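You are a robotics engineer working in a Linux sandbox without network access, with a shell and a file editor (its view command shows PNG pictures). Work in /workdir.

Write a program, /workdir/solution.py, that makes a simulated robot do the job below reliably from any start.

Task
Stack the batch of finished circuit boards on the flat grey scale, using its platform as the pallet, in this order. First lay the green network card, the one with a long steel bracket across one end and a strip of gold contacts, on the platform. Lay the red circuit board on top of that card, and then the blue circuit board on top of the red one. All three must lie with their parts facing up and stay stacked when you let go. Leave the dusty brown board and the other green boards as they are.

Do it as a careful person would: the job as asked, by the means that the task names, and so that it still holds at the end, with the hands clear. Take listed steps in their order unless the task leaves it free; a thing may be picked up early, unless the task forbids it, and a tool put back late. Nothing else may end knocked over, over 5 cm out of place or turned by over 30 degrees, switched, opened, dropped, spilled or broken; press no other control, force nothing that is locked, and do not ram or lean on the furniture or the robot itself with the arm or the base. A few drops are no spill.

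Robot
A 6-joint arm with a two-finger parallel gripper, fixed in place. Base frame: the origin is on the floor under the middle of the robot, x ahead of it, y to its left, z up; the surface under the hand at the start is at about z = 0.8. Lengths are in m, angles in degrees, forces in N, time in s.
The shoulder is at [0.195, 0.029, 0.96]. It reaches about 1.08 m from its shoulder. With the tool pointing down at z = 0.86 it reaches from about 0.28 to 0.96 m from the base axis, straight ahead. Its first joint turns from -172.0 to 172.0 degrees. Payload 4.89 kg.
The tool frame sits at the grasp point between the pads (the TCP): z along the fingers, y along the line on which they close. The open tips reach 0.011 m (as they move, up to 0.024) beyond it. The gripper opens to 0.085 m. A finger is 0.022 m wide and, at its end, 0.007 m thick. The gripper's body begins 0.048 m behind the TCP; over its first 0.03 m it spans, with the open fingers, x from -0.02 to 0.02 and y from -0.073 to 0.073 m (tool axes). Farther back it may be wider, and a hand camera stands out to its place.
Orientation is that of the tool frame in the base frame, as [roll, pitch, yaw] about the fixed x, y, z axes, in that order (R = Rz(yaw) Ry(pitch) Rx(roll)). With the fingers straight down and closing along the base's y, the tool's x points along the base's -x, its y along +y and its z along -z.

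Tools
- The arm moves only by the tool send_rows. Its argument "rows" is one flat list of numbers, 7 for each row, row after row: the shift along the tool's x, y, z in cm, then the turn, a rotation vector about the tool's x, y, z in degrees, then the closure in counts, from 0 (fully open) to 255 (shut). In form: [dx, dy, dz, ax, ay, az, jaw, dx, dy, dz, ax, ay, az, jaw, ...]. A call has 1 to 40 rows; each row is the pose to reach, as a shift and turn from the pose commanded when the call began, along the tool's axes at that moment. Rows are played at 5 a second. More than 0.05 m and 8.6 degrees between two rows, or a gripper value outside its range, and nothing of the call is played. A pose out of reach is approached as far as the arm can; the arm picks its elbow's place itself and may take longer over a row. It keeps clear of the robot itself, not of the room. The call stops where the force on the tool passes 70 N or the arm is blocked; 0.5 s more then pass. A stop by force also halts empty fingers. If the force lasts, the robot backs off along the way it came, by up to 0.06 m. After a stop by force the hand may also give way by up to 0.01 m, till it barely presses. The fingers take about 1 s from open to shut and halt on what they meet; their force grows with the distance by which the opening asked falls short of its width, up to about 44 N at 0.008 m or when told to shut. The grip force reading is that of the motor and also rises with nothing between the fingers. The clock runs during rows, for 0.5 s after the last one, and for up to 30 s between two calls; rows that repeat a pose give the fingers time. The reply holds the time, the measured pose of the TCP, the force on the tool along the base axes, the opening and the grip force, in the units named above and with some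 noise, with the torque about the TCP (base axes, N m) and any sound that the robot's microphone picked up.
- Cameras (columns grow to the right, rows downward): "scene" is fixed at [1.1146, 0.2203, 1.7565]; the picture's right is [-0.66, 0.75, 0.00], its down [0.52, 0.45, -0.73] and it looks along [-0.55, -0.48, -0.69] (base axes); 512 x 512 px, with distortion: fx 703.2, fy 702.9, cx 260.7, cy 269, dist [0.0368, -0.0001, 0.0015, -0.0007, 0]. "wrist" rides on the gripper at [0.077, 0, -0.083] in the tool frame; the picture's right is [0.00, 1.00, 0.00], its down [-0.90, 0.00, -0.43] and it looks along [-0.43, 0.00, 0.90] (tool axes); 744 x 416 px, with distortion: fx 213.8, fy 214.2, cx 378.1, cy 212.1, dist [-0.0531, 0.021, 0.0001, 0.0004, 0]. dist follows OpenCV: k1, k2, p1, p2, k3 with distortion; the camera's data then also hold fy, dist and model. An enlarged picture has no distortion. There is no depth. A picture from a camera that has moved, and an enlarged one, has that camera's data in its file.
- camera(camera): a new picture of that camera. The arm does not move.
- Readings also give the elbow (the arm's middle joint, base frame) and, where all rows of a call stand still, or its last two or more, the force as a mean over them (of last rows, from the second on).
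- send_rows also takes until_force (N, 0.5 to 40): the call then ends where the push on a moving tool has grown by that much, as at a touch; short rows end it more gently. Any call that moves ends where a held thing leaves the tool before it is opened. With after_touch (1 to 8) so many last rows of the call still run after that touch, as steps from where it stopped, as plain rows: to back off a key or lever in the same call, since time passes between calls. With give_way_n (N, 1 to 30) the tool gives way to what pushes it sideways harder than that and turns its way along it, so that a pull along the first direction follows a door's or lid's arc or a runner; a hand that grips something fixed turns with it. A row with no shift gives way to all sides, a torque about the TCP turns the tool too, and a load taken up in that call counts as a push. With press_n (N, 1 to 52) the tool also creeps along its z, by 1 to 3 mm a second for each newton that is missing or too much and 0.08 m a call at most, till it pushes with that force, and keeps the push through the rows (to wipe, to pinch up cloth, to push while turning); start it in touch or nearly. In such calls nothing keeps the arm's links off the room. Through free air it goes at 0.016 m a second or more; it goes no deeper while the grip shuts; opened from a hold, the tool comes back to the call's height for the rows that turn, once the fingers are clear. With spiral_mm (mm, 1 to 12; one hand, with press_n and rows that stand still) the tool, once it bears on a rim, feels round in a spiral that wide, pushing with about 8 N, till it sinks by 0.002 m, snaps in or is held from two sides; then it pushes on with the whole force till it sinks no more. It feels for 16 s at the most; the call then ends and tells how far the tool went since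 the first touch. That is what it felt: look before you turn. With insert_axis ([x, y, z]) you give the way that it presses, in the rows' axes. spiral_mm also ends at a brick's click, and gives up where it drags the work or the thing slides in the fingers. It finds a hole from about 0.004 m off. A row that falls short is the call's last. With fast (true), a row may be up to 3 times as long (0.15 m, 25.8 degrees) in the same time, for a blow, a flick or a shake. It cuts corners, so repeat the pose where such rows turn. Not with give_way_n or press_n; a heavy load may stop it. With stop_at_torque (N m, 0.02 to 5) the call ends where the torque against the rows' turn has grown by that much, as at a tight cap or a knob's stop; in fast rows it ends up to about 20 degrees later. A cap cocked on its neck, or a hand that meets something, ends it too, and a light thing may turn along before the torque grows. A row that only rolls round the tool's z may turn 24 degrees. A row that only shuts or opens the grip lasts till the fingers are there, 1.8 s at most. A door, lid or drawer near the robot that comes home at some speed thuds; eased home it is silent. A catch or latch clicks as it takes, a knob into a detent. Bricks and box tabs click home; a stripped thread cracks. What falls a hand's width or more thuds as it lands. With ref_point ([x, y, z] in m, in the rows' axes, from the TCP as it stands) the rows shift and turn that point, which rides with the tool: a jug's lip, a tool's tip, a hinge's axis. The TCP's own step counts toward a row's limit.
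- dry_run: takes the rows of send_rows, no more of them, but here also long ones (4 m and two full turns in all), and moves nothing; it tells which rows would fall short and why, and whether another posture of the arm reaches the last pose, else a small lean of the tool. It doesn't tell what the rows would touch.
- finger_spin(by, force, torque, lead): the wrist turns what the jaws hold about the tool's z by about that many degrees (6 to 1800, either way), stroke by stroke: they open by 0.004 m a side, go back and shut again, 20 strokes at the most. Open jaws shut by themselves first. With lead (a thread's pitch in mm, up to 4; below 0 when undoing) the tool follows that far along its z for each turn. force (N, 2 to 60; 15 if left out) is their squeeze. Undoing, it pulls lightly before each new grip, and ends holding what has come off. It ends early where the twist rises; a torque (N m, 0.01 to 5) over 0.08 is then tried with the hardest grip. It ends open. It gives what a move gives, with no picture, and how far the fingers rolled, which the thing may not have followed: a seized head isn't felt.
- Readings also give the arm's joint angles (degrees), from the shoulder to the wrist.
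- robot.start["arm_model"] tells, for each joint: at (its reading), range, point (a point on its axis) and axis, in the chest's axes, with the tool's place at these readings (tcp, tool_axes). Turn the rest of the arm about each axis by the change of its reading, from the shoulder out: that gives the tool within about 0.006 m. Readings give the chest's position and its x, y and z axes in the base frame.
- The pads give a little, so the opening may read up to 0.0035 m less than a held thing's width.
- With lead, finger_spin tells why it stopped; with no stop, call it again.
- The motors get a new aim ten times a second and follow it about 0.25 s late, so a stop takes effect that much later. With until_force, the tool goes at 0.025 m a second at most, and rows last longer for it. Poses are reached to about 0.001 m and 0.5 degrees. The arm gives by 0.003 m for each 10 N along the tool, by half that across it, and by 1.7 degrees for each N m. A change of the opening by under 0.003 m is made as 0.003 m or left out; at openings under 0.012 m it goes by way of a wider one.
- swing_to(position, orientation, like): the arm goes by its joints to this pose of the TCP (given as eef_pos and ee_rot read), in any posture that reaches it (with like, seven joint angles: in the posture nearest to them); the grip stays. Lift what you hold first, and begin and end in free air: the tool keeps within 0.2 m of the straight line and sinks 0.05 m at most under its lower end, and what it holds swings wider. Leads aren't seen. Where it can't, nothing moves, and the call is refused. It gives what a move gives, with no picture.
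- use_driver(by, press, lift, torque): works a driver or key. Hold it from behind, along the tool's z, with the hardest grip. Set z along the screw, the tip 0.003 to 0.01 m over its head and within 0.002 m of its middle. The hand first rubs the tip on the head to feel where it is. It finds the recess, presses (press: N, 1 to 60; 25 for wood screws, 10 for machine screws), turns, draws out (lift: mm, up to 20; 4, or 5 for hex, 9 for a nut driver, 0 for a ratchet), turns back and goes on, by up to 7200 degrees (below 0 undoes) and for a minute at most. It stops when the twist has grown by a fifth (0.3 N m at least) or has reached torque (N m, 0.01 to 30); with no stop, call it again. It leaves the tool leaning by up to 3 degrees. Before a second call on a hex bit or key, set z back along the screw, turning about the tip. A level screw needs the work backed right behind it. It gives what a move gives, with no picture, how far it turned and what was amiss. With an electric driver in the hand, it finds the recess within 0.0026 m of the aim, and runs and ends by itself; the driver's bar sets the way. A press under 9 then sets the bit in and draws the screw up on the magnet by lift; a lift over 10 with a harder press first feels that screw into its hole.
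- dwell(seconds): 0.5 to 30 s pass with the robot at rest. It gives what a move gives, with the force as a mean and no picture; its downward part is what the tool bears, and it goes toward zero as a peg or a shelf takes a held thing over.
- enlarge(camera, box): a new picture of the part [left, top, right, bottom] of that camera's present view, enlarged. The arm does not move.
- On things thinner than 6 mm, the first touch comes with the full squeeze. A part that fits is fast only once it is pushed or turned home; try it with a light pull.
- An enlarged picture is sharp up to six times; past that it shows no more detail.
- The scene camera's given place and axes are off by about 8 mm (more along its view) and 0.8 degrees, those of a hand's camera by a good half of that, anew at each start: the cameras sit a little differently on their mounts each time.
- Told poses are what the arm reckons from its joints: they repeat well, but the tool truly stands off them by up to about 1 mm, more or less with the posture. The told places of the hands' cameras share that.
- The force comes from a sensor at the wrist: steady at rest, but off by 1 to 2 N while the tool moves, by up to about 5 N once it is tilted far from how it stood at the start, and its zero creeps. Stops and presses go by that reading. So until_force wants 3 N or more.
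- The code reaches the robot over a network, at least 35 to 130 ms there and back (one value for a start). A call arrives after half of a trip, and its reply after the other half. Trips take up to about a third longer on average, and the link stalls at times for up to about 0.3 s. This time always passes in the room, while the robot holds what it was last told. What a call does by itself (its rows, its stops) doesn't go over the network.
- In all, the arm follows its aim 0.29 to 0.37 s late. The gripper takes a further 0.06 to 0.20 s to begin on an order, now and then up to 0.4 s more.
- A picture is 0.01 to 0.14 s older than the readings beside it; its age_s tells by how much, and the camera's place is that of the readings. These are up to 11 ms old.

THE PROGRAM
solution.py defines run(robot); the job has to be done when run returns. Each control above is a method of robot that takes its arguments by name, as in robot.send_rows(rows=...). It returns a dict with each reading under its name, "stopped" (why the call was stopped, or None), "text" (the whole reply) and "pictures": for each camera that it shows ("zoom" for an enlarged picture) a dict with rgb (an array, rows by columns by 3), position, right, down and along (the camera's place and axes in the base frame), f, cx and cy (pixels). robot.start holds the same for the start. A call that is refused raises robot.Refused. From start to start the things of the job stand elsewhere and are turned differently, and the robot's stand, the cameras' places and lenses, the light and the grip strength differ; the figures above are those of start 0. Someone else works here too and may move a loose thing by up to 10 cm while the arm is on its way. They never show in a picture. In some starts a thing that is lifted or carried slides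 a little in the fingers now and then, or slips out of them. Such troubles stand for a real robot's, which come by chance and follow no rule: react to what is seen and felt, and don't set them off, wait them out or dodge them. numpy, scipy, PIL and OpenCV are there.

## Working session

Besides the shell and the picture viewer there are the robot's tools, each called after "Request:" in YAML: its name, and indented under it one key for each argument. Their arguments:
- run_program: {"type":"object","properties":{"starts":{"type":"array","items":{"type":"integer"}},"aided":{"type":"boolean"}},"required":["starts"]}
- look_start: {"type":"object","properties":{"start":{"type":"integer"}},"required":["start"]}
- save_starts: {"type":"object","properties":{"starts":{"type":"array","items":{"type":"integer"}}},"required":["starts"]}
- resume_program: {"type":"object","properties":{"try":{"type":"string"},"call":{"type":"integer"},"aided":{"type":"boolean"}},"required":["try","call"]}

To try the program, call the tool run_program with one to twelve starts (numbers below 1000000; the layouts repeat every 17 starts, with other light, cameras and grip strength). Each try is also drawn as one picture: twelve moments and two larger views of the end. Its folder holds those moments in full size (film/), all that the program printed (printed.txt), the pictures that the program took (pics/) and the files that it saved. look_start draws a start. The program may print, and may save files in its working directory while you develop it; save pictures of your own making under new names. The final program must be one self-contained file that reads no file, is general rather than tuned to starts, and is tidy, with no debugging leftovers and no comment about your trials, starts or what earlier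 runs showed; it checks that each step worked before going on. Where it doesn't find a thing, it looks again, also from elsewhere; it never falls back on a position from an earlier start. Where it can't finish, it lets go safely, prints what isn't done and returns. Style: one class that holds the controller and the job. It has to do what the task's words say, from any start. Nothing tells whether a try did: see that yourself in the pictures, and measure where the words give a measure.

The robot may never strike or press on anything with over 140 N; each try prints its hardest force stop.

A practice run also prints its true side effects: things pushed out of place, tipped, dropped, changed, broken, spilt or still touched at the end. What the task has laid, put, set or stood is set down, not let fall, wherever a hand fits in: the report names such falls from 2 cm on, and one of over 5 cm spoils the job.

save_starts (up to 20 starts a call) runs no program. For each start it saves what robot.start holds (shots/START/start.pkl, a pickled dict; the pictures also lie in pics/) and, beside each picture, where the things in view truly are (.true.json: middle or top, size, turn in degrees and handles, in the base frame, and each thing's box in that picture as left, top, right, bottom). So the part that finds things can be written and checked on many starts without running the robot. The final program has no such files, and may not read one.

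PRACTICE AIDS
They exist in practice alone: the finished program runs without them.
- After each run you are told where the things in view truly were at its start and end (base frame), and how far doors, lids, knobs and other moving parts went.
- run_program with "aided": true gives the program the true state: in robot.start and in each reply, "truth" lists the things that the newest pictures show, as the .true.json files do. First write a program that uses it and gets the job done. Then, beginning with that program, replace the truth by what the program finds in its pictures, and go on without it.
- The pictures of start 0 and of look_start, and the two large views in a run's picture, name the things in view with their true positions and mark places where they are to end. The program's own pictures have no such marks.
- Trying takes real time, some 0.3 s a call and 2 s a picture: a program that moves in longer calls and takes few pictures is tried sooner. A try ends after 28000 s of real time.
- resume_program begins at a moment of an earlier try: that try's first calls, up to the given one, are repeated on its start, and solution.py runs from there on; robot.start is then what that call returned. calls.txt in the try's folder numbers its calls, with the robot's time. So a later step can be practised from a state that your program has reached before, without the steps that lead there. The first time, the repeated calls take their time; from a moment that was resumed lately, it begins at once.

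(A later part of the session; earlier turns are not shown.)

View /tmp/v/a.png

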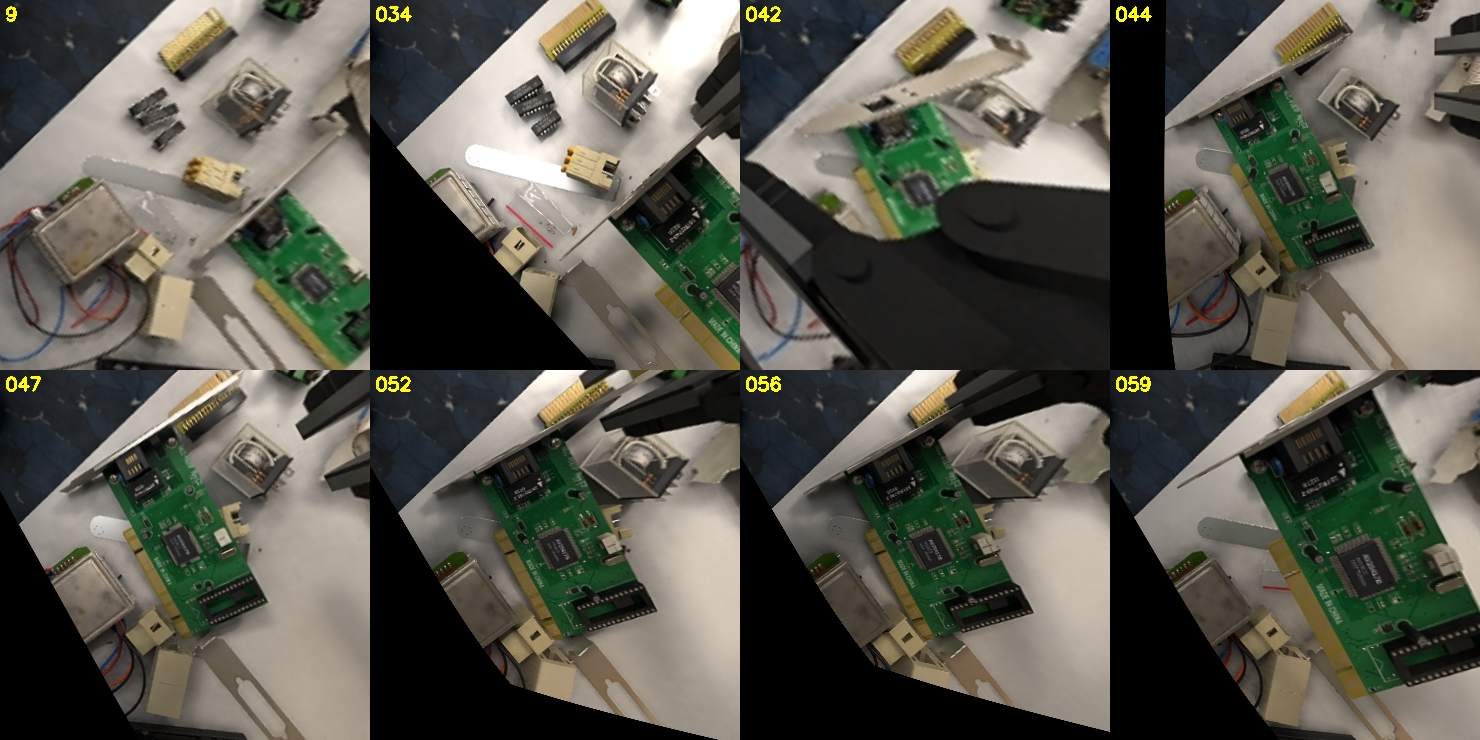

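```bash
cd /workdir && dev/build final && cmp solution.py dev/final_v1.py && echo same && wc -l solution.py dev/job.py dev/vision.py && cat dev/job.py
```

```text
same
  973 solution.py
  439 dev/job.py
  534 dev/vision.py
 1946 total

# ---------------------------------------------------------------- the robot and the job


BOARDS = (CARD, RED, BLUE)
PAN = pose((18, 0, 0))         # the middle of the platform in the scale's frame
DOWN = pose(turn=(180, 0, 0))  # the tool's frame in an upright frame
HALF = pose(turn=(0, 0, 180))
TIP = 23.8                     # from the TCP to the nearly shut fingertips
WRIST_OFFSET = 133             # how far the arm's wrist stands to the side of its first joint
AJAR, SHUT = 210, 255          # closures: ready to pinch a part, and pinching
TRAVEL = BENCH + 90            # the lowest TCP height at which the empty hand travels
NEAR, REACH = 790, 905         # distances from the first joint: short of the wall shelf, and at full stretch
LIKELY, SURE = 0.36, 0.48      # scores of a match
FLAT = 7                       # a smaller tilt counts as none
ROUNDS = 36                    # how many times a board may be looked for before giving up

# Places from which to look over the bench: bearing, distance, turn of the hand, height over the bench.
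SURVEY = [(-75, 530, 10, 230), (-66, 770, -60, 230), (-47, 720, 10, 230), (-28, 770, 80, 230),
          (-31, 500, 10, 230), (-55, 510, -50, 130)]
WIDER = [(-50, 560, 80, 260), (-38, 780, -70, 210), (-58, 780, 70, 210), (-80, 740, 0, 230),
         (-88, 540, 0, 230), (-10, 620, 0, 260), (-50, 420, 0, 230)]


class Stacker:
    """Finds the boards, pinches each by one of its upright parts and lays it on the one below."""

    def __init__(self, robot):
        self.robot = robot
        self.axis = 1000 * np.add(robot.start['chest position'], robot.start['arm_model']['point'][0])[:2]
        self.tool = self.gap = None
        self.read(robot.start)
        self.jaw = 0
        self.lens = make_view(robot.start['pictures']['wrist'])
        self.mount = inverse(self.tool) @ self.lens['camera']
        self.correction = np.eye(4)
        self.overview = []
        self.heights = None
        self.places = {}      # the latest known pose of each thing
        self.misses = {board['name']: 0 for board in BOARDS}
        self.held = None      # the board in the fingers,
        self.in_hand = None   # its pose in the tool's frame,
        self.pinched = None   # and the opening at which it was taken
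        self.doubted = None   # a stacked board that has just had a second look
        self.stacked = 0

    # ------------------------------------------------------------ moving

    def read(self, reply):
        self.tool = pose(1000 * np.array(reply['eef_pos']))
        self.tool[:3, :3] = Rotation.from_euler('xyz', reply['ee_rot'], degrees=True).as_matrix()
        self.gap = 1000 * reply['finger_gap']

    def facing(self, place):
        """The yaw of the hand at a place that has the last joint in the middle of its range."""
        x, y = place[:2] - self.axis
        return np.degrees(np.arctan2(y, x) - np.arctan2(WRIST_OFFSET, np.hypot(x, y))) + 180

    def swing(self, tool):
        """How far the last joint is turned from its middle at a pose."""
        return wrap(yaw_of(tool) - self.facing(tool[:3, 3]))

    def distance(self, where):
        return np.linalg.norm(where[:2, 3] - self.axis)

    def drawn_in(self, tool, limit):
        """The pose, no farther from the first joint than the limit."""
        return pose((*(tool[:2, 3] - self.axis) * min(0, limit / self.distance(tool) - 1), 0)) @ tool

    def within_reach(self, tool):
        """The nearest pose that the arm reaches; far out, only a low wrist is clear of the shelf."""
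        return self.drawn_in(tool, NEAR if tool[2, 3] > TRAVEL + 10 else REACH - 0.3 * (tool[2, 3] - BENCH - 60))

    def between(self, start, end, stride):
        """Poses from start to end, turning the way round that the last joint allows."""
        turn = self.facing(end[:3, 3]) + self.swing(end) - self.facing(start[:3, 3]) - self.swing(start)
        lean = turn_of(inverse(start) @ pose(turn=(0, 0, -turn)) @ end)
        shift = end[:3, 3] - start[:3, 3]
        count = int(max(np.linalg.norm(shift) / stride, (abs(turn) + np.linalg.norm(lean)) / 8)) + 1
        path = []
        for share in np.linspace(0, 1, count + 1)[1:]:
            path.append(pose(turn=(0, 0, share * turn)) @ start @ pose(turn=share * lean))
            path[-1][:3, 3] = start[:3, 3] + share * shift
        return path

    def move(self, *targets, stride=45.0, **options):
        """Move through the poses and settle; returns why the move was stopped, or None."""
        path = [self.tool]
        for target in targets:
            path += self.between(path[-1], target, stride)
        path += [path[-1]] * 2
        for first in range(0, len(path) - 1, 21):
            steps = [inverse(path[first]) @ tool for tool in path[first + 1:first + 22]]
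            rows = [float(value) for step in steps for value in (*step[:3, 3] / 10, *turn_of(step), self.jaw)]
            reply = self.robot.send_rows(rows=rows, **options)
            self.read(reply)
            if reply['stopped']:
                return reply['stopped']
        return None

    def grip(self, closure):
        self.jaw = closure
        self.move()

    def travel(self, target):
        """Take the empty hand to a pose, over everything on the bench."""
        way = [self.within_reach(raised(tool, max(0, TRAVEL - tool[2, 3]))) for tool in (self.tool, target)]
        if abs(way[0][2, 3] - way[1][2, 3]) > 10:
            way[1:1] = [self.drawn_in(tool, NEAR) for tool in way if self.distance(tool) > NEAR + 1]
        stopped = self.move(*way)
        if stopped:
            raise RuntimeError(f'the hand was stopped on its way ({stopped})')

    # ------------------------------------------------------------ looking

    def picture(self):
        view = make_view(self.robot.camera(camera='wrist')['pictures']['wrist'])
        view['camera'] = view['camera'] @ self.correction
        return view

    def look_from(self, bearing, distance, turn, height):
        place = (level(*self.axis, BENCH + height, bearing) @ pose((distance, 0, 0)))[:3, 3]
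        self.travel(level(*place, self.facing(place) + turn) @ DOWN)
        return self.picture()

    def survey(self):
        """Look over the bench, calibrate the wrist camera on it and map what stands on it."""
        self.grip(AJAR)
        views = [self.look_from(*stop) for stop in SURVEY]
        correction, support = calibrate(views)
        if support < 150:
            views += [self.look_from(*stop) for stop in WIDER]
            correction, _ = calibrate(views)
        self.correction = correction
        self.mount = self.mount @ correction
        self.overview = [dict(view, camera=view['camera'] @ correction) for view in views]
        self.heights = relief(self.overview)

    def look_at(self, thing, where, height, aside=0):
        """A picture from a place that shows the whole thing, with the hand near its yaw for the pinch."""
        yaw = self.facing(where[:3, 3]) if thing is SCALE else yaw_of(self.pinch_pose(thing, levelled(where)))
        face = carry(where, lattice(thing['patch'], 8))
        options = []
        for turn in (0, 30, -30, 60, -60, 90, -90):
            over = level(*where[:2, 3], max(where[2, 3] + height, TRAVEL), yaw + aside + turn)
            tool = self.within_reach(over @ pose((-50, 0, 0)) @ DOWN)
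            if abs(self.swing(tool)) < 150:
                seen = sample(dict(self.lens, camera=tool @ self.mount), face)[1].mean()
                options.append((seen - abs(turn) / 900, tool))
        self.travel(max(options, key=score_of)[1])
        return self.picture()

    def spot(self, thing, views, anyhow=True):
        """The likely poses of a thing in the views, within the arm's reach, the best first."""
        fits = [search(thing, view, view['camera'][:3, 3], 300, anyhow and thing is not SCALE) for view in views]
        return [where for score, _, where in sorted(fits, key=score_of, reverse=True)
                if score > LIKELY and self.distance(where) < REACH + 40]

    def leads(self, thing):
        """Poses at which the thing may lie, from looks ever farther afield."""
        last = self.places.get(thing['name'])
        if last is None:
            yield from self.spot(thing, self.overview, anyhow=False)[:3]
        else:
            yield last
            for aside in (0, 70, -70):
                yield from self.spot(thing, [self.look_at(thing, last, 200, aside)])
        for stop in SURVEY + WIDER:
            yield from self.spot(thing, [self.look_from(*stop)])

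    def inspect(self, thing, guess):
        """The thing's pose from a close look near the guess, or None."""
        for aside in (0, 0, 60, -60):
            view = self.look_at(thing, guess, 160 if thing is SCALE else 85, aside)
            if thing is SCALE and CARD['name'] in self.places:
                view = hide(view, CARD, self.places[CARD['name']])
            fit = match(thing, view, [guess, guess @ HALF] if thing is SCALE else [guess])
            if score_of(fit) < 0.6:
                fit = max(fit, search(thing, view, guess[:3, 3], 110, thing is not SCALE), key=score_of)
            score, seen, where = fit
            if score < LIKELY:
                return None
            if score > SURE and seen > 0.5 and apart(where, guess) < 30:
                return where
            guess = where
        return None

    def find(self, thing):
        for guess in self.leads(thing):
            where = self.inspect(thing, guess)
            if where is not None:
                self.places[thing['name']] = where
                return
        raise LookupError(f"the {thing['name']} is nowhere to be seen with its face up")

    # ------------------------------------------------------------ picking up

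    def grip_of(self, board):
        """The part to pinch; after three misses, the next one on the board's list."""
        return board['grips'][self.misses[board['name']] // 3 % len(board['grips'])]

    def pinch_pose(self, board, where):
        """The pose of the tool with its fingertips on the board, either side of the part to pinch."""
        x, y, yaw, shift, _ = self.grip_of(board)
        swing = self.swing(where @ level(x, y, TIP, yaw))
        return where @ level(x, y, TIP, yaw - swing + np.clip(swing, -167, 167)) @ pose((shift, 0, 0)) @ DOWN

    def confirm(self, board, where):
        """The board's pose from a new picture if it is still about there, else None."""
        score, _, found = match(board, self.picture(), [where], slack=(1, 1))
        if score < LIKELY or apart(found, where) > 10:
            return None
        return levelled(found) if tilt_of(where) < FLAT else found

    def close_in(self, board, where):
        """Bring the fingers down onto the board, astride the part to pinch; returns the board's pose or None."""
        tool = self.pinch_pose(board, where)
        offset = inverse(where) @ tool
        self.travel(backed(tool, 60))
        if (self.move(backed(tool, 60), backed(tool, 35), stride=20)
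                or self.move(backed(tool, 14), stride=5, until_force=5)):
            return None
        where = self.confirm(board, where)
        if where is None:
            return None
        tool = where @ offset
        on_bench = tilt_of(where) < FLAT and where[2, 3] < BENCH + board['foot'] + 5
        self.move(backed(tool, 13))
        if self.move(backed(tool, -2.5 if on_bench else 0.5), stride=2.5, until_force=3):
            self.move(backed(self.tool, 0.4))
        return where if (inverse(tool) @ self.tool)[2, 3] > -4 else None

    def pick_up(self, board):
        """Pinch the board where it was last seen; tells whether it is held."""
        where = self.places[board['name']]
        where = self.close_in(board, levelled(where) if tilt_of(where) < FLAT else where)
        if where is not None:
            self.grip(SHUT)
            width = self.grip_of(board)[-1]
            where = self.confirm(board, where) if abs(self.gap - width) < 1.6 else None
            if where is not None:
                self.held, self.in_hand, self.pinched = board, inverse(self.tool) @ where, self.gap
                return True
            self.grip(AJAR)
        self.misses[board['name']] += 1
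        self.move(backed(self.tool, 40), stride=20)
        return False

    def check_hold(self):
        """Measure how the board now sits in the fingers; returns the rest of the picture, or None if it is gone."""
        if self.gap < self.pinched - 2:
            self.lose()
            return None
        view = self.picture()
        fit = match(self.held, view, [self.tool @ self.in_hand], slack=(3, 3))
        if score_of(fit) < SURE:
            pinch = pose((0, 0, TIP - 4))
            turns = [(0, angle, 0) for angle in (0, -12, 12, -25, 25, -40, 40)] + [(0, 0, -10), (0, 0, 10)]
            guesses = [self.tool @ pinch @ pose(turn=turn) @ inverse(pinch) @ self.in_hand for turn in turns]
            fit = max(fit, match(self.held, view, guesses), key=score_of)
        score, _, where = fit
        if score > LIKELY:
            self.in_hand = inverse(self.tool) @ where
        return hide(view, self.held, self.tool @ self.in_hand)

    def lose(self):
        """Note about where a board that slipped out must be, and raise the hand."""
        name, where = self.held['name'], self.tool @ self.in_hand
        print(f'The {name} slipped out of the fingers.')
        self.places[name] = level(*where[:2, 3], BENCH + self.held['foot'], yaw_of(where))
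        self.misses[name] += 1
        self.held = None
        self.move(self.within_reach(raised(self.tool, np.clip(TRAVEL - self.tool[2, 3], 0, 30))), stride=20)
        self.grip(AJAR)

    # ------------------------------------------------------------ carrying and laying down

    def tool_for(self, where):
        """The pose of the tool that puts the held board at a pose; a slight tilt is left alone."""
        tool = where @ inverse(self.in_hand)
        if tilt_of(tool) < FLAT:
            tool = levelled(tool) @ DOWN
            tool[:3, 3] += where[:3, 3] - (tool @ self.in_hand)[:3, 3]
        return tool

    def ground(self):
        """The map of heights with the scale and the other boards drawn in."""
        heights = self.heights.copy()
        for thing in (SCALE, *BOARDS):
            if thing is not self.held and thing['name'] in self.places:
                hull = carry(self.places[thing['name']], hull_of(thing))
                cover = np.zeros(heights.shape, np.uint8)
                cv2.fillConvexPoly(cover, cv2.convexHull(np.int32([cell_of(point)[::-1] for point in hull])), 1)
                top = hull[:, 2].max() - BENCH
                heights[cover > 0] = top if thing is SCALE else np.fmax(heights[cover > 0], top)
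        return heights

    def haul(self, goal):
        """Carry the held board, level, to above a pose; returns the picture taken there, or None if it was lost."""
        start = self.tool @ self.in_hand
        route = plan_route(self.ground(), start[:3, 3], goal[:3, 3])
        route[:, 2] += self.held['foot']
        route[0, 2] = max(route[0, 2], start[2, 3] + 15 + 60 * np.sin(np.radians(tilt_of(start))))
        route[-1, 2] = max(route[-1, 2], goal[2, 3])
        self.move(self.within_reach(raised(self.tool, route[0, 2] - start[2, 3])), stride=15)
        if self.check_hold() is None:
            return None
        turn = self.swing(self.tool_for(goal)) - self.swing(self.tool)
        facings = np.array([self.facing(point) for point in route])
        yaws = yaw_of(goal) + facings - facings[-1] - turn * np.linspace(1, 0, len(route))
        tools = [self.within_reach(self.tool_for(level(*point, yaw))) for point, yaw in zip(route, yaws)]
        stopped = self.move(*tools, stride=25)
        if stopped:
            self.move()
        view = self.check_hold()
        if stopped and view is not None:
            raise RuntimeError(f'the board was stopped on its way ({stopped})')
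        return view

    def set_down(self, goal):
        """Bring the held board close over a pose, watching how it sits in the fingers, and lower it there."""
        for rise in (18, 6):
            self.move(self.tool_for(raised(goal, rise)), stride=20)
            if self.check_hold() is None:
                return
        self.move(self.tool_for(raised(goal, 6)))
        self.lower()

    def lower(self):
        """Lower the held board until it bears on something, let go and draw back."""
        depth = (self.tool @ self.in_hand)[2, 3] - (BENCH + self.held['foot'] - 5)
        self.move(raised(self.tool, -depth), stride=1.5, until_force=3)
        self.places[self.held['name']] = self.tool @ self.in_hand
        self.held = None
        self.grip(AJAR)
        self.move(backed(self.tool, 25), stride=10)

    def park(self):
        """Lay the held board on the nearest stretch of bare bench."""
        start = self.tool @ self.in_hand
        cells = lattice(MAP, CELL)
        risk = cv2.dilate(risk_of(self.ground()), cv2.getStructuringElement(cv2.MORPH_ELLIPSE, (11, 11)))
        cost = risk + np.linalg.norm(cells[..., :2] - start[:2, 3], axis=2) / 300
        place = cells[np.unravel_index(cost.argmin(), cost.shape)]
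        goal = level(*place[:2], BENCH + self.held['foot'], yaw_of(start))
        if self.haul(goal) is not None:
            self.set_down(goal)

    # ------------------------------------------------------------ the job

    @staticmethod
    def below(board):
        return next(lower for lower, upper in zip((SCALE, *BOARDS), BOARDS) if upper is board)

    def seats(self, board):
        """The two poses, a half turn apart, in which the board rests well on the thing below it."""
        support, seat = levelled(self.places[self.below(board)['name']]), pose(board['seat'])
        if board is CARD:
            return [support @ PAN @ seat, support @ PAN @ HALF @ seat]
        return [support @ seat, support @ seat @ HALF]

    def seated(self, board):
        where = self.places[board['name']]
        return tilt_of(where) < FLAT and any(
            apart(where, seat) < board['leeway'] and abs(where[2, 3] - seat[2, 3]) < 5 and askew(where, seat) < 12
            for seat in self.seats(board))

    def seat_for_held(self):
        return min(self.seats(self.held), key=lambda seat: abs(self.swing(self.tool_for(seat))))

    def lay_on_scale(self):
        """Lay the held card on the platform, and see whether the scale still stands where it did."""
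        goal = self.seat_for_held()
        if self.haul(raised(goal, 20)) is not None:
            self.set_down(goal)
        known = self.places[SCALE['name']]
        where = self.inspect(SCALE, known)
        if where is not None and apart(where, known) > 8:
            turn = wrap(2 * (yaw_of(where) - yaw_of(known))) / 2
            self.places[SCALE['name']] = level(*where[:2, 3], known[2, 3], yaw_of(known) + turn)

    def lay_on_board(self):
        """Carry the held board to the side of the stack, make sure of the top board there, and lay it on that."""
        support, goal, start = self.below(self.held), self.seat_for_held(), self.tool @ self.in_hand
        hand = levelled(self.tool_for(goal))[:3, :3]
        stands = [pose(hand @ (-35, side, 25)) @ goal for side in (-125, 125)]
        view = self.haul(min(stands, key=lambda stand: apart(stand, start)))
        if view is None:
            return
        known = self.places[support['name']]
        score, _, where = match(support, view, [known], slack=(2, 2))
        unmoved = score > LIKELY and apart(where, known) < 5 and askew(where, known) < 5
        if unmoved or self.doubted is support:
            self.doubted = None
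            self.set_down(goal)
        else:
            print(f"The {support['name']} needs another look.")
            self.doubted = support
            self.stacked -= 1
            self.park()

    def work(self):
        """One round: see whether the next board lies in its place, and if not, bring it there."""
        board = BOARDS[self.stacked]
        self.find(board)
        if self.seated(board):
            print(f"The {board['name']} lies on the {self.below(board)['name']}.")
            self.stacked += 1
        elif self.pick_up(board):
            if board is CARD:
                self.lay_on_scale()
            else:
                self.lay_on_board()

    def stack_all(self):
        self.survey()
        self.find(SCALE)
        for _ in range(ROUNDS):
            self.work()
            if self.stacked == len(BOARDS):
                return

    def stand_clear(self):
        if self.held is not None:
            self.lower()
        self.travel(raised(self.tool, BENCH + 220 - self.tool[2, 3]))

    def run(self):
        for step in (self.stack_all, self.stand_clear):
            try:
                step()
            except (LookupError, RuntimeError, self.robot.Refused) as trouble:
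                print(f'Stopping: {trouble}.')
        for board in BOARDS[self.stacked:]:
            print(f"Not done: the {board['name']} is not on the {self.below(board)['name']}.")


def run(robot):
    Stacker(robot).run()
```

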